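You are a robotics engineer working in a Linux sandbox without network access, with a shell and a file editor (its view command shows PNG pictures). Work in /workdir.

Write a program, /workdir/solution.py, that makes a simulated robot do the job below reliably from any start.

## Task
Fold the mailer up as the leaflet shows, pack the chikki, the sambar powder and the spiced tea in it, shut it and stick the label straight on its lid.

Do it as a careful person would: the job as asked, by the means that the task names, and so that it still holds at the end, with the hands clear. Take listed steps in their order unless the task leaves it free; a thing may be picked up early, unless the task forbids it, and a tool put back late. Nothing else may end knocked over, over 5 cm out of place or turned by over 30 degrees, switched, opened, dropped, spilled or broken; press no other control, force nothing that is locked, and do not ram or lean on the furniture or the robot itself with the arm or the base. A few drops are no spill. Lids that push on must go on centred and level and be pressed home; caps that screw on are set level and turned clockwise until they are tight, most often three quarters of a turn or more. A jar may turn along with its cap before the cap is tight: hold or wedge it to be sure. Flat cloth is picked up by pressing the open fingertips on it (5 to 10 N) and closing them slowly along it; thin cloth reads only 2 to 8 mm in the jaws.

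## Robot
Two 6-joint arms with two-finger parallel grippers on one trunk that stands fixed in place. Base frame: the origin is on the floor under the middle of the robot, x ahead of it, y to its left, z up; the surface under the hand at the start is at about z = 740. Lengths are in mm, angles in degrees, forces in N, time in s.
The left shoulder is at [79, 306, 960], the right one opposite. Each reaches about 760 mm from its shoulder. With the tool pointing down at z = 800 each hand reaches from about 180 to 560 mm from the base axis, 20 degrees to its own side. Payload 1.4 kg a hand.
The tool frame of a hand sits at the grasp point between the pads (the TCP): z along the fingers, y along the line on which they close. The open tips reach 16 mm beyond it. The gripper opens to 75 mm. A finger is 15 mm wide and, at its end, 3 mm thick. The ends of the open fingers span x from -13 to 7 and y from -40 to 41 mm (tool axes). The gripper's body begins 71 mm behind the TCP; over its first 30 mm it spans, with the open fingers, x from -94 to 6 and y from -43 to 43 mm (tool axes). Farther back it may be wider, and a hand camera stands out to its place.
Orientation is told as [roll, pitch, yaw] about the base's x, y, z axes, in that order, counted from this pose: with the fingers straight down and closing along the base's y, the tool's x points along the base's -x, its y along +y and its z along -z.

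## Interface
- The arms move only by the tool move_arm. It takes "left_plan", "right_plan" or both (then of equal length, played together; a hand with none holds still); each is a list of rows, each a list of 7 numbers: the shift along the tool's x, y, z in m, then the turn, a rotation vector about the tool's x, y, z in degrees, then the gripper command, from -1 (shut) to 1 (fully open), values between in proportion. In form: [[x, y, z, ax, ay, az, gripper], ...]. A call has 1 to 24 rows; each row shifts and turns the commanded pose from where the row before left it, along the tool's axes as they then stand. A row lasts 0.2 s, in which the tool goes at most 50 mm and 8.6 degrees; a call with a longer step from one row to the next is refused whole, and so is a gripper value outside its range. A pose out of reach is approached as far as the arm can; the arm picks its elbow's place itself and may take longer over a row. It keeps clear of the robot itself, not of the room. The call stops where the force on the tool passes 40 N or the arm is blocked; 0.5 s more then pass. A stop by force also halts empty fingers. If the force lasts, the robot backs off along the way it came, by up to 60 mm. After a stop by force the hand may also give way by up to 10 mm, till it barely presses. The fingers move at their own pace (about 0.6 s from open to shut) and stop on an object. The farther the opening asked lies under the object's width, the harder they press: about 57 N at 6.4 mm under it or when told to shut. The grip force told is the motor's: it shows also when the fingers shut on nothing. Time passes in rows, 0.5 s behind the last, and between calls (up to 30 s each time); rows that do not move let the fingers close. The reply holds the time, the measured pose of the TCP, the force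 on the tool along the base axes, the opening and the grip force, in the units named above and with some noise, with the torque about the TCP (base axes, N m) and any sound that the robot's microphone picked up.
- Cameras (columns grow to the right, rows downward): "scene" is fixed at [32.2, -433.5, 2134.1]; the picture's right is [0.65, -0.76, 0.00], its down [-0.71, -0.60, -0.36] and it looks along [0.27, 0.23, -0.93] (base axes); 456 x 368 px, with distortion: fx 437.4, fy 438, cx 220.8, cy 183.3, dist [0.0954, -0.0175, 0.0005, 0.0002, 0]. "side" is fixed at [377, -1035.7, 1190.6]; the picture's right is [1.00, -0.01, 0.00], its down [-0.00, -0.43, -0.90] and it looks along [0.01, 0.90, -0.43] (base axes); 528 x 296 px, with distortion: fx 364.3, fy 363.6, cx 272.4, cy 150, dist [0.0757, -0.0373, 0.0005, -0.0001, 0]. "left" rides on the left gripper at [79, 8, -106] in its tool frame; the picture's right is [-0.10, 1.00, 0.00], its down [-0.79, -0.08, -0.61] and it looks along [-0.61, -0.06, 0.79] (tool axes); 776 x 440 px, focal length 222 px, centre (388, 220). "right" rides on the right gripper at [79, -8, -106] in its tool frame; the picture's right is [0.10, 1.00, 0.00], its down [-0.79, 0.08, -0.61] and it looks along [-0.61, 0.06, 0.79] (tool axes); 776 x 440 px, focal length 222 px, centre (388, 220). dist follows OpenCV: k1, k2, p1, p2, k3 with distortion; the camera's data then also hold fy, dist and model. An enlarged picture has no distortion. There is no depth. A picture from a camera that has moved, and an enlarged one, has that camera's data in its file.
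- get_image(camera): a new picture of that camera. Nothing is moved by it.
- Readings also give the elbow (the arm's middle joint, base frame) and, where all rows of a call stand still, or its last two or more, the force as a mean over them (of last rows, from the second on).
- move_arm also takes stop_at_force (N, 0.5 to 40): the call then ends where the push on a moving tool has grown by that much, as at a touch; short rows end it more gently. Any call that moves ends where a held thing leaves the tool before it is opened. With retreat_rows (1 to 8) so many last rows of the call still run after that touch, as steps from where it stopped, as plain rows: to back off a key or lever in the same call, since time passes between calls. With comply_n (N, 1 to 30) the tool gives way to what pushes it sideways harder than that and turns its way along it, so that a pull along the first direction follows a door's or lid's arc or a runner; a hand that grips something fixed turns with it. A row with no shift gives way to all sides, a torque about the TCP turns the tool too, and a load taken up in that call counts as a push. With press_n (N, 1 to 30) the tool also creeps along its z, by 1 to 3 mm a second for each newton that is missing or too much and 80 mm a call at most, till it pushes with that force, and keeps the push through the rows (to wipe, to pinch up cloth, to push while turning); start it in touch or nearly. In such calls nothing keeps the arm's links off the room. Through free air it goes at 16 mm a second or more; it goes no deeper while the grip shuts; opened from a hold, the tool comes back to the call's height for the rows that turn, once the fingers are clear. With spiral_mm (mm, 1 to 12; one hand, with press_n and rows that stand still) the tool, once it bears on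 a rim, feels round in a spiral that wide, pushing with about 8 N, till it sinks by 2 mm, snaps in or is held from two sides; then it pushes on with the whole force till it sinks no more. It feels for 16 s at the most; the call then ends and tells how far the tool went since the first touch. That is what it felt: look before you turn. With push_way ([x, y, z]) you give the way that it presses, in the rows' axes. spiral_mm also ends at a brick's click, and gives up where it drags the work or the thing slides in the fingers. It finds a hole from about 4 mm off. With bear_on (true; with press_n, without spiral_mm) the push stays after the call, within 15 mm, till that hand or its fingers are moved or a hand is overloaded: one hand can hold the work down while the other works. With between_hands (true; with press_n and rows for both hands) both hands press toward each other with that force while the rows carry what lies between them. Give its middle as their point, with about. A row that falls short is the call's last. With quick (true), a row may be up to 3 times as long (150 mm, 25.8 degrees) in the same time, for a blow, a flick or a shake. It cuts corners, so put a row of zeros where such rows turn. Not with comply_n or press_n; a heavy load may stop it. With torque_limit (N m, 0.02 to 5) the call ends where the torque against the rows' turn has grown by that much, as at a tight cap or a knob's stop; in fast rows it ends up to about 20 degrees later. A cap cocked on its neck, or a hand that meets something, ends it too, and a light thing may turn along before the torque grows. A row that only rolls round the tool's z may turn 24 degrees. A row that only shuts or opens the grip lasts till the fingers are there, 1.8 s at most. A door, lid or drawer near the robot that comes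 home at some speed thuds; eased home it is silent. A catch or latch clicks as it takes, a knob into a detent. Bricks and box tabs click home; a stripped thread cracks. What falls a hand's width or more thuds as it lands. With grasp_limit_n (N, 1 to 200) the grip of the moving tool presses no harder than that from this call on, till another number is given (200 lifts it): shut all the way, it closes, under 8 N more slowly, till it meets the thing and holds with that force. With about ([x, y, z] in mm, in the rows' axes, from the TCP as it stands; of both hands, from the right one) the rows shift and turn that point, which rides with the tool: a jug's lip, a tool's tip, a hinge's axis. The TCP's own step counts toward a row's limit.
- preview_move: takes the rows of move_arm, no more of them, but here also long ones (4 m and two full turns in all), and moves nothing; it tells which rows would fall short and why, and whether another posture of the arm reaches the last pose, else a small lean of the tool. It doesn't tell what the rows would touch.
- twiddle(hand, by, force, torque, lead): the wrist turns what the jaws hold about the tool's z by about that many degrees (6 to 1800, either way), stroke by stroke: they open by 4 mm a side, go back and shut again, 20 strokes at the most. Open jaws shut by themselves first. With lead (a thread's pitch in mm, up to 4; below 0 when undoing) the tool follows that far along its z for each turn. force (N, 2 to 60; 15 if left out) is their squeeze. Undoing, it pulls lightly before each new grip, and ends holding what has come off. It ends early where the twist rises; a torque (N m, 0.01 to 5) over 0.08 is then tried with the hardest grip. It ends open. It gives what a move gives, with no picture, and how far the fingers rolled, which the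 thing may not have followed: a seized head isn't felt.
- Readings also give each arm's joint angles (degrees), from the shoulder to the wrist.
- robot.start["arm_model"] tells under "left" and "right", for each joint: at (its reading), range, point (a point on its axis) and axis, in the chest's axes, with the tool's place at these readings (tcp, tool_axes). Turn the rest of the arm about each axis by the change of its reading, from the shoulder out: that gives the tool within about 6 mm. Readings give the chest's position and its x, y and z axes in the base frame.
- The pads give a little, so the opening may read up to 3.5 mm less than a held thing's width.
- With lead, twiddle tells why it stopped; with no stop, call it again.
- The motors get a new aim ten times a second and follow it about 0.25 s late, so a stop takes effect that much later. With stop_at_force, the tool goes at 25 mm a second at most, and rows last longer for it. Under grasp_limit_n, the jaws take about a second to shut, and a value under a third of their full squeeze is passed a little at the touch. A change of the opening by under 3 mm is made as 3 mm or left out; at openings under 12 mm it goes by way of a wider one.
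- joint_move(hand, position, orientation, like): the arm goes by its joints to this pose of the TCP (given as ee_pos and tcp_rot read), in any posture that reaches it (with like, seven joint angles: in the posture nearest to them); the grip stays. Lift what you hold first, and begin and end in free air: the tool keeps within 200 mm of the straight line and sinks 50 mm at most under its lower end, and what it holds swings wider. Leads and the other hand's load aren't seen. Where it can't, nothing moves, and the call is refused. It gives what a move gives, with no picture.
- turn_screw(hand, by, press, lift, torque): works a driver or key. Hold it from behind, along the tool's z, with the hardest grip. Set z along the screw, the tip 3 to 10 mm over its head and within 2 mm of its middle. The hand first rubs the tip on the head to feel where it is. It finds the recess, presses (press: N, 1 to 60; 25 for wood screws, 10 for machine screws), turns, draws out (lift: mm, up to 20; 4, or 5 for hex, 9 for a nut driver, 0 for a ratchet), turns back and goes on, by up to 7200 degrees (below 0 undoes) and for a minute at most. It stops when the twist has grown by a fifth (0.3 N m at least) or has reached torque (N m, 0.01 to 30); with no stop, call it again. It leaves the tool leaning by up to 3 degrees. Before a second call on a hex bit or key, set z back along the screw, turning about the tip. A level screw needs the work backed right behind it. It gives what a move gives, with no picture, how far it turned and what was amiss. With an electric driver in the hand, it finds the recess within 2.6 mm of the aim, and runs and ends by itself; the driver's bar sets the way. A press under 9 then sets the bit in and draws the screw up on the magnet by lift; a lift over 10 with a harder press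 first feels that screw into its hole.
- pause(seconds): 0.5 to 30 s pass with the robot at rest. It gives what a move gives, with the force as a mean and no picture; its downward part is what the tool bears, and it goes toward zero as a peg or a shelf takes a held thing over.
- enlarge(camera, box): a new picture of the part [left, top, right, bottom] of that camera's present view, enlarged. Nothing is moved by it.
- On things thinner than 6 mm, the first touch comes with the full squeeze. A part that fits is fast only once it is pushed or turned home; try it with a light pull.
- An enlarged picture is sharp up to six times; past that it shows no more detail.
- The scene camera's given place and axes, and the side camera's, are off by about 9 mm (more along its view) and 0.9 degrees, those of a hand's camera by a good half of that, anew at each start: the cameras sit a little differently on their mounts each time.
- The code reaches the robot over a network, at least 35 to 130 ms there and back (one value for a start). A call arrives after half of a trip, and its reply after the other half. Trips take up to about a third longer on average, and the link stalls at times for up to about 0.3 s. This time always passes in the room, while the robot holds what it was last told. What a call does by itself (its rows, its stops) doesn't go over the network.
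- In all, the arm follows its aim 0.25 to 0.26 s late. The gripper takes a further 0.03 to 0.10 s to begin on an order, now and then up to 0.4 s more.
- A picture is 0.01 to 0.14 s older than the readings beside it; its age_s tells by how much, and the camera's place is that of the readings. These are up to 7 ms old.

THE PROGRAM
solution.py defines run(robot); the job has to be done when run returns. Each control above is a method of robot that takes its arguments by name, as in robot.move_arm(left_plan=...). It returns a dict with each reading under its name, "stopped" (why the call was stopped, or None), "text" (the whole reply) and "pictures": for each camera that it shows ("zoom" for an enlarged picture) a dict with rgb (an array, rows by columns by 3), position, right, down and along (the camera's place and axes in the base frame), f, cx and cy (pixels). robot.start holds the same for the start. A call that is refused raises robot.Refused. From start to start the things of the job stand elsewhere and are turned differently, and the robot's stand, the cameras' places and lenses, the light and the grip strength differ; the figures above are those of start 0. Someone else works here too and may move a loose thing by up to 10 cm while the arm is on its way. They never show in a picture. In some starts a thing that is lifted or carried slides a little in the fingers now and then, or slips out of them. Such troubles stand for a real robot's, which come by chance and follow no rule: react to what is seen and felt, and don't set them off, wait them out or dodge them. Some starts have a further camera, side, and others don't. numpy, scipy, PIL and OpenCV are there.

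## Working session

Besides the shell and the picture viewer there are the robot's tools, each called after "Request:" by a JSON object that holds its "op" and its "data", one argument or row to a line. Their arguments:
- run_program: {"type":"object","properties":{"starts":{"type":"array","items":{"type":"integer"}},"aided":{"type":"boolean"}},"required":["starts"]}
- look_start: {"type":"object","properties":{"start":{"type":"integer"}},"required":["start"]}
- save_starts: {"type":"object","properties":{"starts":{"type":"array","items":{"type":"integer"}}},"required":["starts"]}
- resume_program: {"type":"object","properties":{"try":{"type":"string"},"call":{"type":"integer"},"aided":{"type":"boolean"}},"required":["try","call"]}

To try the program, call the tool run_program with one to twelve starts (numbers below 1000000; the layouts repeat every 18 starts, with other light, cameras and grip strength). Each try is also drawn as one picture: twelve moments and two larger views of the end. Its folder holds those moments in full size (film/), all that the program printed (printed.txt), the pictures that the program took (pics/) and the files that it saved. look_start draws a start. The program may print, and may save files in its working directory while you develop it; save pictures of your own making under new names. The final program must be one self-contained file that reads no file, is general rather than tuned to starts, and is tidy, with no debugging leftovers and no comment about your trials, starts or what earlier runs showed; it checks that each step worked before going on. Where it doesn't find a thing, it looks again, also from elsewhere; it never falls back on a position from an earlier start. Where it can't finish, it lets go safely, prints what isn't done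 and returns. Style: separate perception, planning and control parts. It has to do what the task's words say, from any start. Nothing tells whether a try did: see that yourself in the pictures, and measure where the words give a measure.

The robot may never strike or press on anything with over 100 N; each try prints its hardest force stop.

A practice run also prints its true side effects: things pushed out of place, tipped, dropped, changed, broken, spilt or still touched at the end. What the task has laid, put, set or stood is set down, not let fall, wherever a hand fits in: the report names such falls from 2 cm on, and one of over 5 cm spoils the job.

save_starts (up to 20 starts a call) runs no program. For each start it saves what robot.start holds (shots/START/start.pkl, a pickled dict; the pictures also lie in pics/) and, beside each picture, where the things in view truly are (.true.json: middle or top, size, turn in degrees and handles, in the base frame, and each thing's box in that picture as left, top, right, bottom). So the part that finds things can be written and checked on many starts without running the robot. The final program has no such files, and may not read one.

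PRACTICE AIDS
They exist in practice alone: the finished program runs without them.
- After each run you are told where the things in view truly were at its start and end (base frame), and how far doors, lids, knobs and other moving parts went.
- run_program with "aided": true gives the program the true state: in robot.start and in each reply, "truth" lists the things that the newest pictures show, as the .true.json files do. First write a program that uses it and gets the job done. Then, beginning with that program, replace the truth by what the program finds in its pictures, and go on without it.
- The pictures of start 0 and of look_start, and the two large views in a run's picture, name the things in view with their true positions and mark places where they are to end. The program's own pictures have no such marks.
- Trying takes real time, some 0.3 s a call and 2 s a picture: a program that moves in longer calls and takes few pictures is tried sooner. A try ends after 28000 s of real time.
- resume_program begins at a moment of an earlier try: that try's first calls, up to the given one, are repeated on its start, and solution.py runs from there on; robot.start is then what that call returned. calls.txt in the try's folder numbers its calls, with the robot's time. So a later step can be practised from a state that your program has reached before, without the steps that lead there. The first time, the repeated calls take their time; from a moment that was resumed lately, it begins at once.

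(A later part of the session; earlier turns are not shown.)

```bash
cd /workdir && cat dev/sh.sh; W=200 dev/sh.sh 096 60 540 585
```

```text
#!/bin/bash
# sh.sh run start from to : log lines between call numbers
awk -v a=$3 -v b=$4 '{ if (match($0,/#[0-9]+/)) n=substr($0,RSTART+1,RLENGTH-1)+0; if (n>=a && n<=b) print }' runs/$1_start$2/log.txt | grep -v "TEXT stopped" | sed 's/the commanded pose is now.*//; s/(the readings are.*//; s/  */ /g; s/\[ /[/g; s/ \]/]/g' | cut -c1-${W:-190}
 #540 go R [4.7 -7.4 120.] e [2. -0.5 -0.3] trim [-1. 1.3 4.] F [-0.9 -0.1 1.2] g0.3/52 
 #541 go R [4.7 -15.3 111.] e [0.7 -0.6 0.1] trim [-1.3 1.6 3.9] F [-0.3 0.9 0.9] g0.3/52 
 #542 go R [4.7 -23.3 98.] e [1. 0.4 1.6] trim [-1.8 1.5 3.1] F [-3.4 0.8 -0.1] g0.3/52 
 #543 go R [4.7 -27.9 86.] e [0.5 -0.4 0.7] trim [-2.1 1.7 2.8] F [-0.4 0.2 0.7] g0.3/52 
 #545 go L [10. 28. 76.] e [-1.6 -0.7 -2.6] trim [1.3 0.5 2.1] F [1. 1.6 1.] g0.0 
 #546 go L [10. 28. 66.] e [-1.6 -1.3 -1.1] trim [1.3 0.5 2.1] F [1.6 4. 9.3] g0.0 
 #547 go R [4.7 -29.8 78.] e [0.6 0.5 0.1] trim [-2.1 1.7 2.8] F [1.1 0.5 -0.7] g12.2/0 
 #548 go R [-0.5 -43.5 91.7] e [-1.2 0.9 0.7] trim [-2.1 1.7 2.8] F [0.2 0.4 -0.5] g12.2/0 
 #549 go R [-8.3 -64. 112.2] e [3.5 12.2 -9.1] trim [-2.1 1.7 2.8] F [-5. 0.9 -1.2] g12.2/0 
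 park R
 route room 1 4
#551 STOP joint_move [] stopped (left hand): the force on the tool passed its limit at 40 N 
!!! #551 sticking the label on: stopped (left hand): the force on the tool passed its limit at 40 N 
 #552 go L [-19.6 44.4 132.3] e [3.1 9.6 -13.4] trim [1.3 0.5 2.1] F [0.7 -3.2 -14.6] g0.0 
 park L
 park R
 #557 look L True q0.84/142 d [-2.3 -12.5 -0.1] E(376 2 -95) T(379 -5 -95 t0) lid=92/91 flap=90/88
 #558 look R True q0.79/96 d [-1. -4.1 0.4] E(378 2 -95) T(379 -5 -95 t0) lid=88/91 flap=90/88
 recovered E(378 2 -95) T(379 -5 -95 t0) front=90/89 back=90/91 lid=88/91 flap=90/88 fe+=90/90 be+=90/90 w+=94/94 o+=89/90 t+=86/90 i+=95/89 fe-=90/90 be-=90/90 w-=95/94 o-=89/90 t-=85/88 i-=95/91
== #558 t1163 cpu186 stick_label
== #558 t1163 cpu186 take_label
 plan_stick right (15, 45, -1) 0.6J6 0.7J6 1.0J6 2.1front 1.7flap
 #560 look R True q0.85/80 d [-1.8 -2.8 -0.8] E(378 1 -94) T(379 -5 -95 t0) 
 label 0.03 (385 -293 -86) label T(373 -18 804 y-95 t2)
== #560 t1167 cpu187 seek_feeder
 -> E(378 1 -94) T(379 -5 -95 t0) front=90/89 back=90/91 lid=88/91 flap=88/88 fe+=90/90 be+=90/90 w+=94/94 o+=89/90 t+=86/90 i+=95/89 fe-=90/90 be-=90/90 w-=95/94 o-=89/90 t-=85/88 i-=95/91
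!!! #564 sticking the label on: the label isn't where it was
 park L
 park R
 #567 look L True q0.76/128 d [1.5 -2.2 0.] E(378 2 -95) T(379 -5 -95 t0) lid=88/91 flap=88/88
 #568 look R True q0.78/127 d [-1.4 -2.2 0.3] E(379 1 -94) T(379 -5 -95 t0) lid=88/91 flap=89/88
 recovered E(379 1 -94) T(379 -5 -95 t0) front=90/89 back=90/91 lid=88/91 flap=89/88 fe+=90/90 be+=90/90 w+=94/94 o+=89/90 t+=86/90 i+=95/89 fe-=90/90 be-=90/90 w-=95/94 o-=89/90 t-=85/88 i-=95/91
== #568 t1186 cpu190 stick_label
== #568 t1186 cpu190 take_label
 plan_stick left (60, 35, 1) -4.0J6 -3.9J6 -3.5J6 -4.4J4 -4.1J4
 park R
 #572 look L True q0.57/40 d [-3.9 0.1 -0.7] E(379 -0 -95) T(379 -5 -95 t0) 
 label -0.68 (474 -278 94) label T(373 -18 804 y-95 t2)
== #572 t1198 cpu192 seek_feeder
 -> E(379 -0 -95) T(379 -5 -95 t0) front=90/89 back=90/91 lid=88/91 flap=89/88 fe+=90/90 be+=90/90 w+=94/94 o+=89/90 t+=86/90 i+=95/89 fe-=90/90 be-=90/90 w-=95/94 o-=89/90 t-=85/88 i-=95/91
!!! #577 sticking the label on: the label isn't where it was
 park L
 park R
 #580 look L True q0.79/124 d [2. 1.2 0.] E(378 2 -95) T(379 -5 -95 t0) lid=88/91 flap=87/88
 #581 look R True q0.79/130 d [-1.3 -1.5 0.3] E(379 1 -94) T(379 -5 -95 t0) lid=88/91 flap=87/88
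 recovered E(379 1 -94) T(379 -5 -95 t0) front=90/89 back=90/91 lid=88/91 flap=87/88 fe+=90/90 be+=90/90 w+=94/94 o+=89/90 t+=86/90 i+=95/89 fe-=90/90 be-=90/90 w-=95/94 o-=89/90 t-=85/88 i-=95/91
!!! #581 Failed: sticking the label on. Not done: stick the label straight on the lid.
 park L
 park R
END #583 t1224 cpu196 E(379 1 -94) T(379 -5 -95 t0) front=90/89 back=90/91 lid=88/91 flap=87/88 fe+=90/90 be+=90/90 w+=94/94 o+=89/90 t+=86/90 i+=95/89 fe-=90/90 be-=90/90 w-=95/94 o-=89/90 t-=85/88 i
```

```bash
cd /workdir && cat parts/64_lid*.py
```

```text
# ============================================================================
# Control: closing the lid and labelling it
# ============================================================================

def wall_holder(crew, hand):
    side = -hand.sign
    return Press(hand, crew.angles, [(side * 95.5, y, WALL_TOP) for y in (0, -20, -40)], walls(side))


def load_holder(crew, hand):
    """A hand bears on the topmost carton in the box, out of the way of the wings."""
    middle, level = BERTHS["spiced tea"]
    top = CARD + level + CARTONS["spiced tea"][2]
    return Press(hand, crew.angles, [(middle + x, y, top) for x in (-13, 0, 13) for y in (-15, 0)], ["base"])


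def fold_on_lid(crew, fold, holder, hold):
    """Folds a wing or the flap, or only stands the lid up."""
    hand, angles = fold.hand, crew.angles
    crew.engage(fold, holder, 15)

    def ready(gap, out=0):
        return fold.aim(angles["lid"], angles[fold.name], gap, out)

    crew.approach(hand, lambda: ready(34, 42))
    crew.go(hand, ready(34, 35), gain=0.8)
    crew.go(hand, ready(34), gain=0.5, step=20)
    crew.grip(hand, ready(0), rows=3)
    way, (lid, rest) = fold.way(), fold.end()
    for part in (way[0:3], way[2:5], way[4:7]):
        shapes = [shape for a, b in zip(part, part[1:]) for shape in np.linspace(a, b, 5)[1:]]
        crew.go(hand, *[fold.aim(*shape) for shape in shapes], gain=0.3, turn=7)
    require(hand.gap > 1, "the card has slipped out")
    crew.wait(hold)
    crew.go(hand, *[fold.aim(*shape) for shape in np.linspace(way[-1], (fold.leave, rest), 9)[1:]], turn=7)
    crew.wait(3)
    crew.insist(hand, fold.aim(lid, rest), *[fold.aim(lid, rest, 34)] * 3, fold.aim(lid, rest, 34, 40))
    crew.inspect(hand, {fold.name: rest, "lid": lid}, 7)


def raise_lid(crew):
    fold = make_room(crew, *[LidRaise(hand, crew.angles) for hand in crew.hands])
    fold_on_lid(crew, fold, wall_holder(crew, crew.other(fold.hand)), 0.5)


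def fold_wing(crew, hand):
    fold = make_room(crew, LidFold(hand, crew.angles, ("wing", -hand.sign)))
    fold_on_lid(crew, fold, load_holder(crew, crew.other(hand)), 2)


def fold_flap(crew):
    fold_on_lid(crew, make_room(crew, LidFold(crew.right, crew.angles, "flap")), wall_holder(crew, crew.left), 3)


def roll_wing(crew, hand):
    roll = crew.engage(make_room(crew, WingRoll(hand, crew.angles)), load_holder(crew, crew.other(hand)), 15)
    crew.approach(hand, lambda: roll.ready(35))
    crew.go(hand, roll.ready(), gain=0.8)
    lid, stops = crew.angles["lid"], [crew.angles[roll.wing]] + roll.way() + [roll.TOP]
    for a, b in zip(stops, stops[1:]):
        crew.go(hand, *[roll.aim(roll.shape(angle, lid)) for angle in np.linspace(a, b, 4)[1:]], gain=0.6, step=8)
    crew.wait(4)
    free = roll.aim(roll.shape(88, lid), load=0)
    crew.ease_off(hand, roll.aim(roll.shape(roll.TOP, lid)), roll.aim(roll.shape(135, lid), load=0.5),
                  roll.aim(roll.shape(120, lid), load=0, gap=60), step=15)
    crew.go(hand, free, free.moved((roll.side * 50, 0, 20)), step=15)
    crew.inspect(hand, {roll.wing: 91}, 6, crew.short_of({roll.wing: 91}))


def shut_lid(crew):
    hand = crew.right
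    shut = crew.engage(make_room(crew, Shut(hand, crew.angles)), wall_holder(crew, crew.left), 15)
    if crew.angles["lid"] < 62:
        crew.approach(hand, lambda: shut.ready(25))
        crew.go(hand, shut.ready(10), gain=0.8)
        for aim, _ in shut.way():
            crew.go(hand, aim, gain=0.4, step=5)
    else:  # only the flap within the front wall keeps the lid so low
        crew.approach(hand, lambda: shut.press(70, 85, 0, 35))
        crew.go(hand, shut.press(70, 85, 0, 10), gain=0.8)
    crew.go(hand, shut.press(80, 85, 1.4), gain=0.5, step=8)
    crew.go(hand, shut.press(90, 95, 1.4), shut.press(90, 95, 3), step=4)
    crew.wait(4)
    home = crew.miss(hand, shut.press(90, 95, 0))[2] < 4
    crew.go(hand, shut.press(90, 95, 0), shut.press(90, 95, 0, 70))
    crew.release(crew.left)
    crew.scene.expect({"flap": 90 if home else 102}, 3, 4 if home else 12)
    expected = {"lid": 90 if home else 73}
    crew.inspect(hand, expected, 2.5 if home else 5, crew.short_of(expected))


def take_label(crew):
    """Pinches the label's free end and peels it off the feeder."""
    scene = crew.scene

    def source():
        return crew.local(scene.feeder @ LABEL_ON_FEEDER)

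    stick = plan_stick(crew.hands, crew.frame, crew.angles, source(), scene.blocks(), crew.tried)
    hand = stick.hand
    crew.tried.append(stick)
    crew.make_way(crew.other(hand), stick.sweep(crew.frame))
    crew.approach(hand, lambda: stick.view().into(source()))
    label, share = scene.find_label(scene.feeder @ LABEL_ON_FEEDER)
    if share < 0.4:
        seek_feeder(crew)
        raise Trouble("the label isn't where it was")
    label = crew.local(label)
    crew.go(hand, stick.grip(34, 25).into(label), gain=0.8, step=20)
    require(np.linalg.norm(hand.trim) < 10, "the hand doesn't get to the label")
    crew.go(hand, stick.grip(34).into(label), stick.clasp(34).into(label), gain=0.6, step=8)
    crew.insist(hand, *[stick.clasp(0).into(label)] * 5, step=18)
    crew.insist(hand, *[stick.grip(0, 0, up).moved(EY * y).into(label) for up, y in ((25, 7), (45, 14), (70, 14))],
                step=5)
    scene.look(hand)
    left, share = scene.find_label(crew.frame @ label)
    require(share < 0.5 or remoteness(left, crew.frame @ label) > 35, "the label has stayed on the feeder")
    hand.load, crew.stick = stick.load(), stick


def lay_label(crew, stick):
    """Lowers the label from its far end on; the other hand pins that end while the fingers slide off the near one."""
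    hand, other = stick.hand, crew.other(stick.hand)
    pin = label_presser(other, crew.angles, 28)
    crew.choose(pin, stick.low_sweep(crew.frame))
    crew.swing(hand, stick.lay(58).moved(EZ * 25))
    crew.scene.look(hand)
    for up in (12, 6):
        crew.go(hand, stick.lay(58).moved(EZ * up), gain=0.8)
    for up in (54, 45, 32, 20):
        crew.go(hand, stick.lay(up), gain=0.5, step=4)
    crew.swing(other, pin.aim().moved(EZ * 10).backed(40), make_way=False)
    crew.go(other, pin.aim().moved(EZ * 10), gain=0.8)
    crew.go(other, pin.aim(), pin.aim().pressing(8), step=4)
    other.hold, hand.load, crew.stick = pin, None, None
    crew.go(hand, stick.lay(12), *[stick.lay(12, 12)] * 4)
    crew.go(hand, stick.lay(12, 12, 20), step=3)
    crew.go(hand, stick.lay(12, 12, 50), step=6)
    crew.park(hand)


def smooth_label(crew, hand):
    """Presses the label on, from its far end to its near one."""
    for y in (0, -20, -36):
        aim = label_presser(hand, crew.angles, y)
        crew.choose(aim)
        aim = aim.aim()
        crew.go(hand, crew.here(hand), crew.here(hand).moved(EZ * 14), aim.moved(EZ * 14), step=12)
        crew.go(hand, aim, aim.pressing(8), step=4)
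    crew.release(hand)


def stick_label(crew):
    if crew.stick is None:
        take_label(crew)
    stick = crew.stick
    lay_label(crew, stick)
    smooth_label(crew, crew.other(stick.hand))
    crew.scene.expect({}, 0)
    crew.approach(stick.hand, lambda: Aim((0, -20, WALL_TOP + 60), stance(-90), 75))
    label, share = crew.scene.find_label(crew.frame @ LABEL_ON_LID, 10, 12)
    crew.scene.label = crew.local(label) if share > 0.4 else None
```

```bash
cd /workdir && cat parts/70_job*.py
```

```text
# ============================================================================
# The job, in the leaflet's order
# ============================================================================

def fold(crew, what, name, wanted, enough, action, *arguments):
    """Repeats an action till a crease stands at the wanted angle."""
    crew.ensure(what, lambda: crew.angles[name] > wanted, lambda: action(crew, *arguments), 3,
                lambda: crew.angles[name] > enough)


def find_everything(crew):
    crew.ensure("finding the things", lambda: crew.scene.surveyed, lambda: survey(crew), 2)


def fold_front_and_back(crew):
    move_for(crew, foresee_front_and_back(*crew.hands), 0.1)
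    for side in SIDES:
        fold(crew, "starting a side wall", ("inner", side), 7, 4, start_panel, ("inner", side))
    fold(crew, "starting the front wall", "front", 8, 5, start_panel, "front")
    fold(crew, "folding the front wall", "front", 82.5, 70, fold_front)
    fold(crew, "starting the back wall", "back", 9, 6, start_panel, "back")
    fold(crew, "folding the back wall", "back", 62, 54, fold_back)


def fold_ears(crew):
    move_for(crew, foresee_sides(*crew.hands, crew.angles), 0.3)
    for hand in (crew.right, crew.left):
        for name, wanted in zip(ears(-hand.sign), (77, 62)):
            fold(crew, "folding an ear", name, wanted, 54, fold_ear, hand, name)


def fold_sides(crew):
    def loose():
        return [hand for hand in (crew.right, crew.left) if not rolled(crew.angles, -hand.sign)]

    def roll():
        hand = loose()[0]
        fold(crew, "raising a side wall", ("outer", -hand.sign), 35, 25, raise_side, hand)
        roll_side(crew, hand)
        if crew.doubts and not loose():
            crew.release(crew.other(hand))
            crew.inspect(crew.other(hand), seated(hand.sign), 4)

    crew.ensure("rolling the side walls", lambda: not loose(), roll, 7)
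    if not crew.doubts:
        crew.scene.lock({"base": 0, "front": 89.5, "back": 89.5})


def pack_cartons(crew):
    scene = crew.scene
    crew.depth = 50
    move_for(crew, foresee_lid(*crew.hands, crew.angles), 0.1)
    for name in BERTHS:
        aside = spare_targets(crew, name, needed_ground(scene.ground, [crew.frame], crew.angles, crew.needed))
        crew.ensure(f"packing the {name}", lambda: name in scene.packed,
                    lambda: move_carton(crew, name, lambda hand: berths(name), aside), 10)


def close_lid(crew):
    fold(crew, "raising the lid", "lid", -10, -20, raise_lid)
    for hand in (crew.right, crew.left):
        fold(crew, "folding a wing", ("wing", -hand.sign), 45, 25, fold_wing, hand)
        fold(crew, "folding a wing on", ("wing", -hand.sign), 85, 80, roll_wing, hand)
    fold(crew, "folding the flap", "flap", 52, 42, fold_flap)
    fold(crew, "shutting the lid", "lid", 83, 80, shut_lid)


def label_lid(crew):
    crew.scene.label_margin = 0
    crew.ensure("sticking the label on", lambda: crew.scene.label is not None, lambda: stick_label(crew), 3)
    skew = wrap(heading(crew.scene.label[:, 0]), 180)
    if abs(skew) > 5:
        raise Unfinished(f"the label is {abs(skew):.0f} degrees askew")


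STEPS = {"find the things": find_everything, "fold the front and back walls": fold_front_and_back,
         "fold the ears": fold_ears, "fold the side walls": fold_sides, "pack the cartons": pack_cartons,
         "shut the lid": close_lid, "stick the label straight on the lid": label_lid}


def run(robot):
    crew, left_to_do = Crew(robot), list(STEPS)
    try:
        while left_to_do:
            STEPS[left_to_do[0]](crew)
            left_to_do.pop(0)
    except (Unfinished, robot.Refused) as what:
        print(f"Failed: {what}. Not done: {'; '.join(left_to_do)}.")
    if crew.carry is not None:
        crew.carry.variant = (*crew.carry.variant[:-1], crew.carry.source)
        crew.attempt("putting a carton back", lambda: set_down(crew))
    crew.stand_clear()
```

```bash
cd /workdir && W=220 dev/sh.sh 096 69 405 455
```

```text
 #406 go R [102.8 7.8 127.4] e [0.7 -1.4 -0.8] trim [-0. 1.8 0.7] F [-1.5 -1.4 3.9] g1.9/53 w+=63 lid=17
 #408 go R [118.5 -7.2 156.5] e [0. 3.9 2.5] trim [-0. 1.8 0.7] F [-2.1 1.6 -1.2] g34.0 w+=60 lid=3
 #409 look R True q0.56/214 d [0.6 -0. 1.] E(366 5 -89) T(354 3 -91 t0) 
 -> E(366 5 -89) T(354 3 -91 t0) front=92/90 back=90/89 lid=3/3 fe+=90/90 be+=90/90 w+=59/60 o+=89/90 t+=85/88 i+=95/92 fe-=90/90 be-=90/90 w-=12/12 o-=90/90 t-=85/87 i-=95/92
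== #409 t804 cpu121 roll_wing R
 choose WingRoll R 1.02 (20,-10,-1) 
 #412 look R True q0.66/143 d [1.4 -0.2 -0.3] E(366 6 -89) T(354 3 -91 t0) 
 #413 go R [119.7 27.9 134.8] e [1. -1. 0.9] trim [-0.8 0.8 -0.7] F [1.6 -0.9 -0.8] g74.5 
 #414 go R [102.4 14.1 131.8] e [-3. -3.5 -1.] trim [1. 2.9 -0.1] F [1.3 1.3 -1.3] g74.5 w+=76
 #415 go R [88.5 12.7 132.6] e [-1.6 -0.4 1.2] trim [2. 3.1 -0.8] F [1.8 0.8 0.4] g74.5 w+=91
 #416 go R [74.4 16. 133.6] e [-0.7 2.5 1.8] trim [2.4 1.6 -1.9] F [2.4 -0.1 -0.7] g74.5 w+=108 lid=-2
 #417 go R [64.7 21.6 134.5] e [0.5 1.9 2.5] trim [2.1 0.5 -3.4] F [1.7 1.2 -0.6] g46.7 w+=118 lid=-4
 #418 go R [56.6 28.6 134.8] e [2.9 0.7 0.7] trim [0.4 0.1 -3.8] F [2.2 1.2 -0.3] g29.2 w+=137 lid=2
 #419 go R [49.3 40. 135.4] e [1.7 1.2 0.2] trim [-0.7 -0.6 -3.9] F [1.4 -1. 1.1] g18.1/1 w+=157 lid=0
 #420 go R [49.3 40. 135.4] e [-0.3 0.6 -0.7] trim [-0.5 -1. -3.5] F [1.5 1.8 -0.1] g18.1/0 
 #422 go R [67.8 19.5 134.2] e [0.7 0. 1.1] trim [0. 0. 0.] F [-0.6 -1.9 0.9] g59.7 w+=117
 #423 go R [139.9 12.6 152.5] e [1.1 0.6 0.4] trim [0. 0. 0.] F [-2.7 -4.4 1.4] g75.1 w+=93
 #424 look R True q0.75/185 d [-2. -0.4 0.1] E(368 5 -90) T(354 3 -91 t0) w+=92/93
 -> E(368 5 -90) T(354 3 -91 t0) front=91/90 back=90/90 fe+=90/90 be+=90/90 w+=92/93 o+=89/90 t+=85/88 i+=95/92 fe-=90/90 be-=90/90 w-=12/12 o-=90/90 t-=85/87 i-=95/92
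== #424 t833 cpu125 fold_on_lid LidFold Press 
 choose LidFold L 1.17 ((-122,197),-40,-1,-5,-5) 
 #425 go L [-60.3 -28.1 78.8] e [-1.5 1.2 -2.5] trim [-1. 0.8 -0.8] F [3.3 3.1 -2.6] g0.0 front=90
 choose Press R 0.62 ([-6. -15. 47.],t48>-39,c-41) 
 park L
 #429 look R True q0.68/194 d [2.9 2.7 -0.] E(367 5 -90) T(354 3 -91 t0) 
 #430 go R [-6. -15. 55.] e [0.8 -1.8 -0.6] trim [-0.6 1.5 0.4] F [2.3 -2.7 0.6] g0.0 
#431 STOP move_arm ['right_plan'] stopped in row 8 (right hand): the arm was blocked (hand on something outside); 
!!! #431 folding a wing: stopped in row 8 (right hand): the arm was blocked (hand on something outside); 
 park L
 park R
 #434 look L True q0.71/144 d [2.4 0.7 0.2] E(367 8 -90) T(354 3 -91 t0) 
 #435 look R True q0.72/148 d [-0.8 2.1 0.2] E(365 7 -89) T(354 3 -91 t0) 
 recovered E(365 7 -89) T(354 3 -91 t0) front=91/90 back=90/90 fe+=90/90 be+=90/90 w+=91/93 o+=89/90 t+=85/88 i+=95/92 fe-=90/90 be-=90/90 w-=9/12 o-=90/90 t-=85/87 i-=95/92
== #435 t864 cpu133 fold_on_lid LidFold Press 
 choose LidFold L 1.19 ((-122,197),-40,-1,-5,-5) 
 choose Press R 0.62 ([-6. -15. 47.],t48>-39,c-41) 
 #438 look R True q0.67/192 d [0.6 -0.2 0.1] E(366 7 -89) T(354 3 -91 t0) 
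 #439 go R [-6. -15. 55.] e [0.1 0.9 -0.1] trim [-0.1 -0.7 0.1] F [3.3 -2. 1.2] g0.0 
#440 STOP move_arm ['right_plan'] stopped in row 8 (right hand): the arm was blocked (hand on something outside); 
!!! #440 folding a wing: stopped in row 8 (right hand): the arm was blocked (hand on something outside); 
 park L
 park R
 #443 look L True q0.70/133 d [-0.1 0. 0.3] E(365 7 -89) T(354 3 -91 t0) 
 #444 look R True q0.72/144 d [0.2 0.6 0.2] E(365 7 -89) T(354 3 -91 t0) 
 recovered E(365 7 -89) T(354 3 -91 t0) front=91/90 back=90/90 fe+=90/90 be+=90/90 w+=91/93 o+=89/90 t+=86/87 i+=95/92 fe-=90/90 be-=90/90 w-=8/12 o-=90/90 t-=85/87 i-=95/92
== #444 t885 cpu140 fold_on_lid LidFold Press 
 choose LidFold L 1.18 ((-122,197),-40,-1,-5,-5) 
 choose Press R 0.61 ([-6. -15. 47.],t48>-39,c-41) 
 #447 look R True q0.64/190 d [0.4 -0.8 -0.1] E(365 7 -89) T(354 3 -91 t0) 
 #448 go R [-6. -15. 55.] e [1.9 -1.2 -1.7] trim [-1.5 1. 1.3] F [2.2 -2. 1.3] g0.0 
#449 STOP move_arm ['right_plan'] stopped in row 8 (right hand): the arm was blocked (hand on something outside); 
!!! #449 folding a wing: stopped in row 8 (right hand): the arm was blocked (hand on something outside); 
 park L
 park R
 #452 look L True q0.73/139 d [-1. -1.5 0.1] E(364 6 -90) T(354 3 -91 t0) 
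 #453 look R True q0.70/145 d [0.1 -0.7 0.1] E(364 6 -89) T(354 3 -91 t0) 
 recovered E(364 6 -89) T(354 3 -91 t0) front=91/90 back=90/90 fe+=90/90 be+=90/90 w+=91/93 o+=89/90 t+=86/87 i+=95/92 fe-=90/90 be-=90/90 w-=9/12 o-=90/90 t-=85/87 i-=95/92
!!! #453 Failed: folding a wing. Not done: shut the lid; stick the label straight on the lid.
 park L
 park R
END #455 t908 cpu146 E(364 6 -89) T(354 3 -91 t0) front=91/90 back=90/90 fe+=90/90 be+=90/90 w+=91/93 o+=89/90 t+=86/87 i+=95/92 fe-=90/90 be-=90/90 w-=9/12 o-=90/90 t-=85/87 i-=95/92 label T(679 -191 815 y-108 t0) samba
```

```bash
cd /workdir && cat parts/55_crew*.py
```

```text
# ============================================================================
# Control: what the two hands do in any step
# ============================================================================

VIEWS = [(310, 150, 0), (360, 300, 18), (400, 130, 25), (300, 400, 5)]  # x, y and pitch of the hands for an overview


class Trouble(Exception):
    """Something in a step didn't go as planned."""


class Unfinished(Exception):
    """A step couldn't be done."""


def require(condition, trouble):
    if not condition:
        raise Trouble(trouble)


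class Crew:
    """The two hands at the mailer. Their aims are given in its frame."""

    def __init__(self, robot):
        self.robot, self.motion = robot, Motion(robot)
        self.left, self.right = self.hands = self.motion.hands
        self.scene = Scene(robot, self.hands)
        self.frame, self.angles = self.scene.frame, self.scene.angles
        self.before, self.guesses = {}, []  # the mailer's shape before the present manoeuvre, and some it may leave
        self.place = self.needed = None  # where the mailer is to lie, and the balls of the arms at work there
        self.depth = 95  # how far behind the table's edge it has to lie
        self.immovable = set()  # the cartons that couldn't be moved aside
        self.carry = self.stick = None  # the manoeuvre of a hand that holds a carton, or the label
        self.tried = []  # the ways in which the label has been reached for
        self.doubts = self.scene.doubts

    def other(self, hand):
        return self.right if hand is self.left else self.left

    def local(self, thing):
        """A pose or an aim of the base frame in the mailer's."""
        return thing.into(inverse(self.frame)) if isinstance(thing, Aim) else inverse(self.frame) @ thing

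    def here(self, hand):
        """The aim that a hand stands at, without its push."""
        return self.local(hand.aim).moved(-hand.trim).pressing(0)

    def miss(self, hand, aim):
        return apply(self.local(hand.tcp), aim.on) - aim.place

    def wait(self, seconds):
        self.motion.take(self.robot.pause(seconds=seconds))

    # ---- moving

    def go(self, hand, *aims, gain=0.0, may_stop=False, **options):
        """Goes through some aims; a share of what the last is missed by is made up for from then on."""
        way = [aim.moved(hand.trim).into(self.frame) for aim in aims]
        gap = arm_gap(self.other(hand).balls(), np.array([hand.balls_at(aim) for aim in way[::-3]]))
        require(may_stop or gap > -5, "the arms would meet")
        stop = self.motion.go(hand, way, **options)
        require(may_stop or not stop, stop)
        hand.trim = (hand.trim - gain * self.miss(hand, aims[-1])).clip(-16, 16) * (not stop)
        return stop

    def strain(self, hand, *aims):
        """As go; but it is no trouble if the arm can't give all of the push. Tells whether it couldn't."""
        stop = self.go(hand, *aims, may_stop=True)
        require(not stop or "blocked" in stop, stop)
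        return bool(stop)

    def insist(self, hand, *aims, **options):
        """As go; but where the fingers only lose touch with something, it starts again. Tells of other stops."""
        for _ in range(3):
            trim = hand.trim
            stop = self.go(hand, *aims, may_stop=True, **options)
            if not stop or "left the tool" not in stop:
                return stop
            hand.trim = trim
        return None

    def ease_off(self, hand, *aims, **options):
        """Goes back through some aims, and on the way stops making up for what was missed."""
        trim, hand.trim = hand.trim, np.zeros(3)
        self.go(hand, *[aim.moved(trim * part) for aim, part in zip(aims, np.linspace(1, 0, len(aims)))], **options)

    def together(self, ways, step=20, turn=5):
        """Both hands go through as many aims each, in step."""
        rows, last = {hand: [] for hand in ways}, {hand: hand.aim for hand in ways}
        for goals in zip(*ways.values()):
            goals = {hand: goal.moved(hand.trim).into(self.frame) for hand, goal in zip(ways, goals)}
            count = max(len(spaced(last[hand], [goal], step, turn)) for hand, goal in goals.items())
            for hand, goal in goals.items():
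                rows[hand] += [last[hand].toward(goal, (i + 1) / count) for i in range(count)]
            last = goals
        stop = self.motion.play(rows)
        require(not stop, stop)

    def grip(self, hand, aim, least=1.0, rows=4, **options):
        """Shuts the fingers, which must stop on something."""
        self.go(hand, *[aim] * rows, **options)
        require(hand.gap > least, "the fingers shut on nothing")

    def swing(self, hand, aim, make_way=True):
        """Goes to an aim through free air, round whatever is in the way."""
        self.release(hand)
        goal, other = aim.into(self.frame), self.other(hand)
        if make_way:
            self.make_way(other, hand.balls_at(goal))
        room = Room(self.frame, self.angles, self.scene.blocks(), other.balls())
        way, _ = route(room, hand.errors, hand.aim_q, hand.errors.reading_for(goal.tcp)[0],
                       max(goal.gap, hand.gap), hand.load)
        hand.trim = np.zeros(3)
        options = {"grasp_limit_n": 200} if hand.load is None else {}
        stop = self.motion.travel(hand, way, goal, **options) or self.motion.resync(hand)
        require(not stop, stop)

    def make_way(self, hand, balls):
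        if hand.hold is None and arm_gap(hand.balls(), balls) < 40:
            self.park(hand, balls)

    def park(self, hand, balls=None, frames=()):
        """Takes a hand to its own side of the mailer, from where its camera sees it.

        There it is clear of some balls, and of the mailer in some further poses.
        """
        (x, y), balls = self.frame[:2, 3], self.other(hand).balls() if balls is None else balls
        rooms = [Room(frame, self.angles, self.scene.blocks(), balls) for frame in (self.frame, *frames)]
        aims = [Aim((np.clip(x - 10, 320, 400), hand.sign * (np.clip(hand.sign * y + 230, 200, 400) + out), 875 + up),
                    rot(EX * hand.sign * -15) @ stance(90 * hand.sign), 75 if hand.load is None else 0)
                for out, up in ((0, 0), (60, 30), (130, 50), (220, 60), (300, 60))]
        self.swing(hand, self.local(roomiest(hand, aims, rooms)), make_way=False)

    # ---- looking

    def look(self, hand, guesses=()):
        require(self.scene.look(hand, guesses) is not False, "the mailer isn't where it was")

    def approach(self, hand, aim, guesses=()):
        """Swings to an aim, given as a function, and looks; again if what it depends on has moved."""
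        for _ in range(3):
            goal = aim().into(self.frame)
            self.swing(hand, aim())
            self.look(hand, guesses)
            if np.linalg.norm(aim().into(self.frame).place - goal.place) < 15:
                return
        raise Trouble("the mailer keeps moving")

    def inspect(self, hand, expected, spread=8, failures=(), if_gone=None):
        """Looks at what a manoeuvre has done to some creases; from farther off too if they don't show.

        failures: other angles that it may have left; if_gone: what to do first if the mailer isn't in its place.
        """
        self.scene.expect(expected, spread)
        self.motion.resync(hand)
        found = self.scene.look(hand, failures)
        if found is False and if_gone:
            if_gone()
        if not found or min(map(self.scene.belief.spread, expected)) > 0.6 * spread:
            self.park(hand)
            self.look(hand, failures)

    def short_of(self, expected):
        """Shapes that the present manoeuvre leaves if it does nothing, too little or too much."""
        return between(self.before, expected, (0, 0.35, 0.7, 1.3))

    def overview(self, x, y, pitch):
        """Shots of both cameras from high above the table."""
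        for hand in self.hands:
            goal = Aim((x, hand.sign * y, 988), rot(EY * -pitch) @ FINGERS_DOWN, 75 if hand.load is None else 0)
            self.swing(hand, self.local(goal), make_way=False)
        return [self.scene.snap(hand) for hand in self.hands]

    # ---- holding the mailer

    def choose(self, manoeuvre, other_arm=None):
        ease = manoeuvre.choose(self.frame, self.scene.blocks(), other_arm)
        require(ease > -0.7, "there is no room for the hand")
        return ease

    def engage(self, manoeuvre, holder=None, force=17, other_arm=None):
        """Readies a manoeuvre: its hand is freed, and the other one holds the mailer or keeps out of the way."""
        self.choose(manoeuvre, other_arm)
        self.release(manoeuvre.hand)
        other, sweep, shapes = self.other(manoeuvre.hand), manoeuvre.sweep(self.frame), manoeuvre.shapes()
        self.before, self.guesses = dict(self.angles), []
        if holder is None:
            self.release(other)
            self.make_way(other, sweep)
        elif not self.still_holds(holder, sweep, shapes):
            self.release(other)
            holder.changes = shapes
            self.choose(holder, sweep)
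            self.take_hold(holder, force)
        self.guesses = between(self.angles, shapes[-1], np.linspace(0, 1, 7))
        return manoeuvre

    def still_holds(self, holder, sweep, shapes):
        """Whether a hand holds the mailer in this way already, and can stay through a manoeuvre."""
        hand = holder.hand
        rooms = [Room(self.frame, {**self.angles, **shape}, (), sweep, holder.touched) for shape in shapes]
        return (type(hand.hold) is type(holder) and hand.hold.touched == holder.touched
                and all(min(room.eases(hand.balls(), holder.working).values()) > 0.5 for room in rooms))

    def take_hold(self, holder, force):
        take = {Press: self.press, Straddle: self.straddle, EarGrip: self.hold_ear, WallGrip: self.hold_wall}
        take[type(holder)](holder.hand, holder, force)
        holder.hand.hold = holder

    def press(self, hand, press, force):
        aim = press.aim()
        if aim.place[2] > 10:
            self.approach(hand, lambda: aim.backed(35))
        else:
            self.swing(hand, aim.backed(35))
        self.go(hand, aim.moved(EZ * 8), gain=0.8)
        self.go(hand, aim, aim.pressing(force), step=4)

    def straddle(self, hand, straddle, force):
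        self.approach(hand, lambda: straddle.aim(-45, 115, 75))
        self.go(hand, straddle.aim(-45, 40, 75), step=30)
        self.go(hand, straddle.aim(-50, 8, 75), straddle.aim(-52, 0, 75, 3), step=8)
        self.go(hand, straddle.aim(-57, 0, 30, 3), *[straddle.aim(-59, 0, 0, 3)] * 3, straddle.aim(-59, 0, 0, force),
                step=15)
        require(hand.gap > 1, "the fingers shut on nothing")
        self.scene.expect({"base": 0}, 1, 6)

    def hold_ear(self, hand, grip, force):
        self.approach(hand, lambda: grip.aim(22, 50))
        self.go(hand, grip.aim(22, 30), gain=0.8)
        self.go(hand, grip.aim(22), gain=0.5)
        self.grip(hand, grip.aim(0))
        way = zip(np.linspace(self.angles[grip.wall], grip.UPRIGHT, 6), np.linspace(3, force, 6))
        self.go(hand, *[grip.aim(0, 0, {grip.wall: angle}).pressing(share) for angle, share in way])
        self.scene.expect({grip.wall: grip.UPRIGHT}, 4)

    def keep_upright(self, hand):
        """If a hand holds an ear, turns it till the other hand's camera shows that ear's wall upright."""
        grip = hand.hold
        for _ in range(3 * isinstance(grip, EarGrip)):
            off = grip.UPRIGHT - self.angles[grip.wall]
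            if abs(off) < 1.3:
                return
            self.go(hand, self.local(hand.aim).moved(-hand.trim).into(PANELS[grip.wall].bend(off)))
            self.scene.expect({grip.wall: grip.UPRIGHT}, 3, 1)
            self.look(self.other(hand))

    def hold_wall(self, hand, grip, force):
        self.approach(hand, lambda: grip.aim(32, 50))
        self.go(hand, grip.aim(32, 32), gain=0.8)
        self.go(hand, grip.aim(32), gain=0.5)
        self.grip(hand, grip.aim(0), 5)
        self.go(hand, grip.aim(0).pressing(force))

    def release(self, hand):
        if hand.hold is not None:
            self.withdraw(hand, hand.hold.leeway)

    def withdraw(self, hand, distance):
        """Ends a hand's push, lets go of the mailer if it grips it, and draws back along its fingers."""
        aim, hand.hold = self.here(hand), None
        way = [aim]
        if hand.load is None and 1 < hand.gap < 70 and (hand.gap < 15 or hand.gap > aim.gap + 0.8):
            aim = aim.but(gap=min(hand.gap + 22, 75))
            way += [aim] * 3
        self.insist(hand, *way, aim.moved(EZ * 2), aim.moved(EZ * 5), aim.moved(EZ * 5).backed(distance))

    # ---- checking

    def attempt(self, what, action):
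        try:
            action()
        except Trouble as trouble:
            print(f"{what}: {trouble}")
            self.recover()

    def ensure(self, what, done, action, tries=3, enough=None):
        """Acts till a step is seen to be done. If it never is, goes on only if what was reached is enough."""
        for _ in range(tries):
            if done():
                return
            self.attempt(what, action)
        if not (enough or done)():
            raise Unfinished(what)

    def stand_clear(self):
        """Takes both hands off whatever they touch, and to the sides."""
        for hand in sorted(self.hands, key=lambda each: each.hold is not None):
            room = Room(self.frame, self.angles, self.scene.blocks())
            if hand.hold is not None or room.gap(hand.balls()) < 12:
                self.withdraw(hand, 70)
        for hand in self.hands:
            try:
                self.park(hand)
            except Trouble:
                self.withdraw(hand, 50)

    def recover(self):
        """Stands clear, and looks at the mailer afresh."""
        self.stand_clear()
        self.scene.belief.loosen(10, 4, 8)
        if not all([self.scene.look(hand, self.guesses) for hand in self.hands]):
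            try:
                self.scene.seek_mailer(self.overview(*VIEWS[0]), self.scene.belief.values[3] + np.r_[-60:61:4], 200)
            except Trouble:
                self.stand_clear()
```

```bash
cd /workdir && grep -n -A4 '#431 STOP\|#440 STOP' runs/096_start69/log.txt | cut -c1-700; grep -n '^43[01]\|^ *43[01] ' runs/096_start69/calls.txt | cut -c1-900; grep -h 'blocked' runs/09[3-6]*/log.txt | grep '!!!\|STOP' | cut -c1-150 | head -40
```

```text
502:#431 STOP move_arm ['right_plan'] stopped in row 8 (right hand): the arm was blocked (hand on something outside); the commanded pose is now the measured one
503-#431 TEXT stopped in row 8 (right hand): the arm was blocked (hand on something outside); the commanded pose is now the measured one
504-!!! #431 folding a wing: stopped in row 8 (right hand): the arm was blocked (hand on something outside); the commanded pose is now the measured one
505-   park L
506-   park R
--
515:#440 STOP move_arm ['right_plan'] stopped in row 8 (right hand): the arm was blocked (hand on something outside); the commanded pose is now the measured one
516-#440 TEXT stopped in row 8 (right hand): the arm was blocked (hand on something outside); the commanded pose is now the measured one
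517-!!! #440 folding a wing: stopped in row 8 (right hand): the arm was blocked (hand on something outside); the commanded pose is now the measured one
518-   park L
519-   park R
430:430 854.3 s move_arm
431:431 857.0 s move_arm
#93 STOP move_arm ['right_plan'] stopped in row 18 (right hand): the arm was blocked (hand on something outside); the commanded pose is now the measur
#104 STOP move_arm ['right_plan'] stopped in row 18 (right hand): the arm was blocked; the commanded pose is now the measured one
#198 STOP move_arm ['left_plan'] stopped in row 4 (left hand): the arm was blocked; the commanded pose is now the measured one
#223 STOP move_arm ['left_plan'] stopped in row 4 (left hand): the arm was blocked; the commanded pose is now the measured one
#131 STOP move_arm ['right_plan'] stopped in row 18 (right hand): the arm was blocked; the commanded pose is now the measured one
#108 STOP move_arm ['left_plan'] stopped in row 18 (left hand): the arm was blocked; the commanded pose is now the measured one
#145 STOP move_arm ['right_plan'] stopped in row 4 (right hand): the arm was blocked; the commanded pose is now the measured one
#121 STOP move_arm ['right_plan'] stopped in row 18 (right hand): the arm was blocked (hand on something outside); the commanded pose is now the measu
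#132 STOP move_arm ['right_plan'] stopped in row 18 (right hand): the arm was blocked; the commanded pose is now the measured one
#94 STOP move_arm ['right_plan'] stopped in row 18 (right hand): the arm was blocked (hand on something outside); the commanded pose is now the measur
#105 STOP move_arm ['right_plan'] stopped in row 18 (right hand): the arm was blocked; the commanded pose is now the measured one
#152 STOP move_arm ['left_plan'] stopped in row 4 (left hand): the arm was blocked; the commanded pose is now the measured one
#154 STOP move_arm ['left_plan'] stopped in row 7 (left hand): the arm was blocked; the commanded pose is now the measured one
#52 STOP move_arm ['left_plan'] stopped in row 16 (left hand): the arm was blocked (hand on something outside); the commanded pose is now the measured
#114 STOP move_arm ['left_plan'] stopped in row 18 (left hand): the arm was blocked (hand on something outside); the commanded pose is now the measure
#125 STOP move_arm ['left_plan'] stopped in row 18 (left hand): the arm was blocked; the commanded pose is now the measured one
#162 STOP move_arm ['right_plan'] stopped in row 4 (right hand): the arm was blocked; the commanded pose is now the measured one
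#64 STOP move_arm ['left_plan'] stopped in row 16 (left hand): the arm was blocked (hand on something outside); the commanded pose is now the measured
#53 STOP move_arm ['left_plan'] stopped in row 16 (left hand): the arm was blocked (hand on something outside); the commanded pose is now the measured
#65 STOP move_arm ['left_plan'] stopped in row 16 (left hand): the arm was blocked; the commanded pose is now the measured one
#121 STOP move_arm ['left_plan'] stopped in row 18 (left hand): the arm was blocked; the commanded pose is now the measured one
#157 STOP move_arm ['right_plan'] stopped in row 4 (right hand): the arm was blocked; the commanded pose is now the measured one
#52 STOP move_arm ['left_plan'] stopped in row 16 (left hand): the arm was blocked (hand on something outside); the commanded pose is now the measured
#172 STOP move_arm ['right_plan'] stopped in row 4 (right hand): the arm was blocked; the commanded pose is now the measured one
#64 STOP move_arm ['left_plan'] stopped in row 16 (left hand): the arm was blocked (hand on something outside); the commanded pose is now the measured
#431 STOP move_arm ['right_plan'] stopped in row 8 (right hand): the arm was blocked (hand on something outside); the commanded pose is now the measur
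!!! #431 folding a wing: stopped in row 8 (right hand): the arm was blocked (hand on something outside); the commanded pose is now the measured one
#440 STOP move_arm ['right_plan'] stopped in row 8 (right hand): the arm was blocked (hand on something outside); the commanded pose is now the measur
!!! #440 folding a wing: stopped in row 8 (right hand): the arm was blocked (hand on something outside); the commanded pose is now the measured one
#449 STOP move_arm ['right_plan'] stopped in row 8 (right hand): the arm was blocked (hand on something outside); the commanded pose is now the measur
!!! #449 folding a wing: stopped in row 8 (right hand): the arm was blocked (hand on something outside); the commanded pose is now the measured one
```

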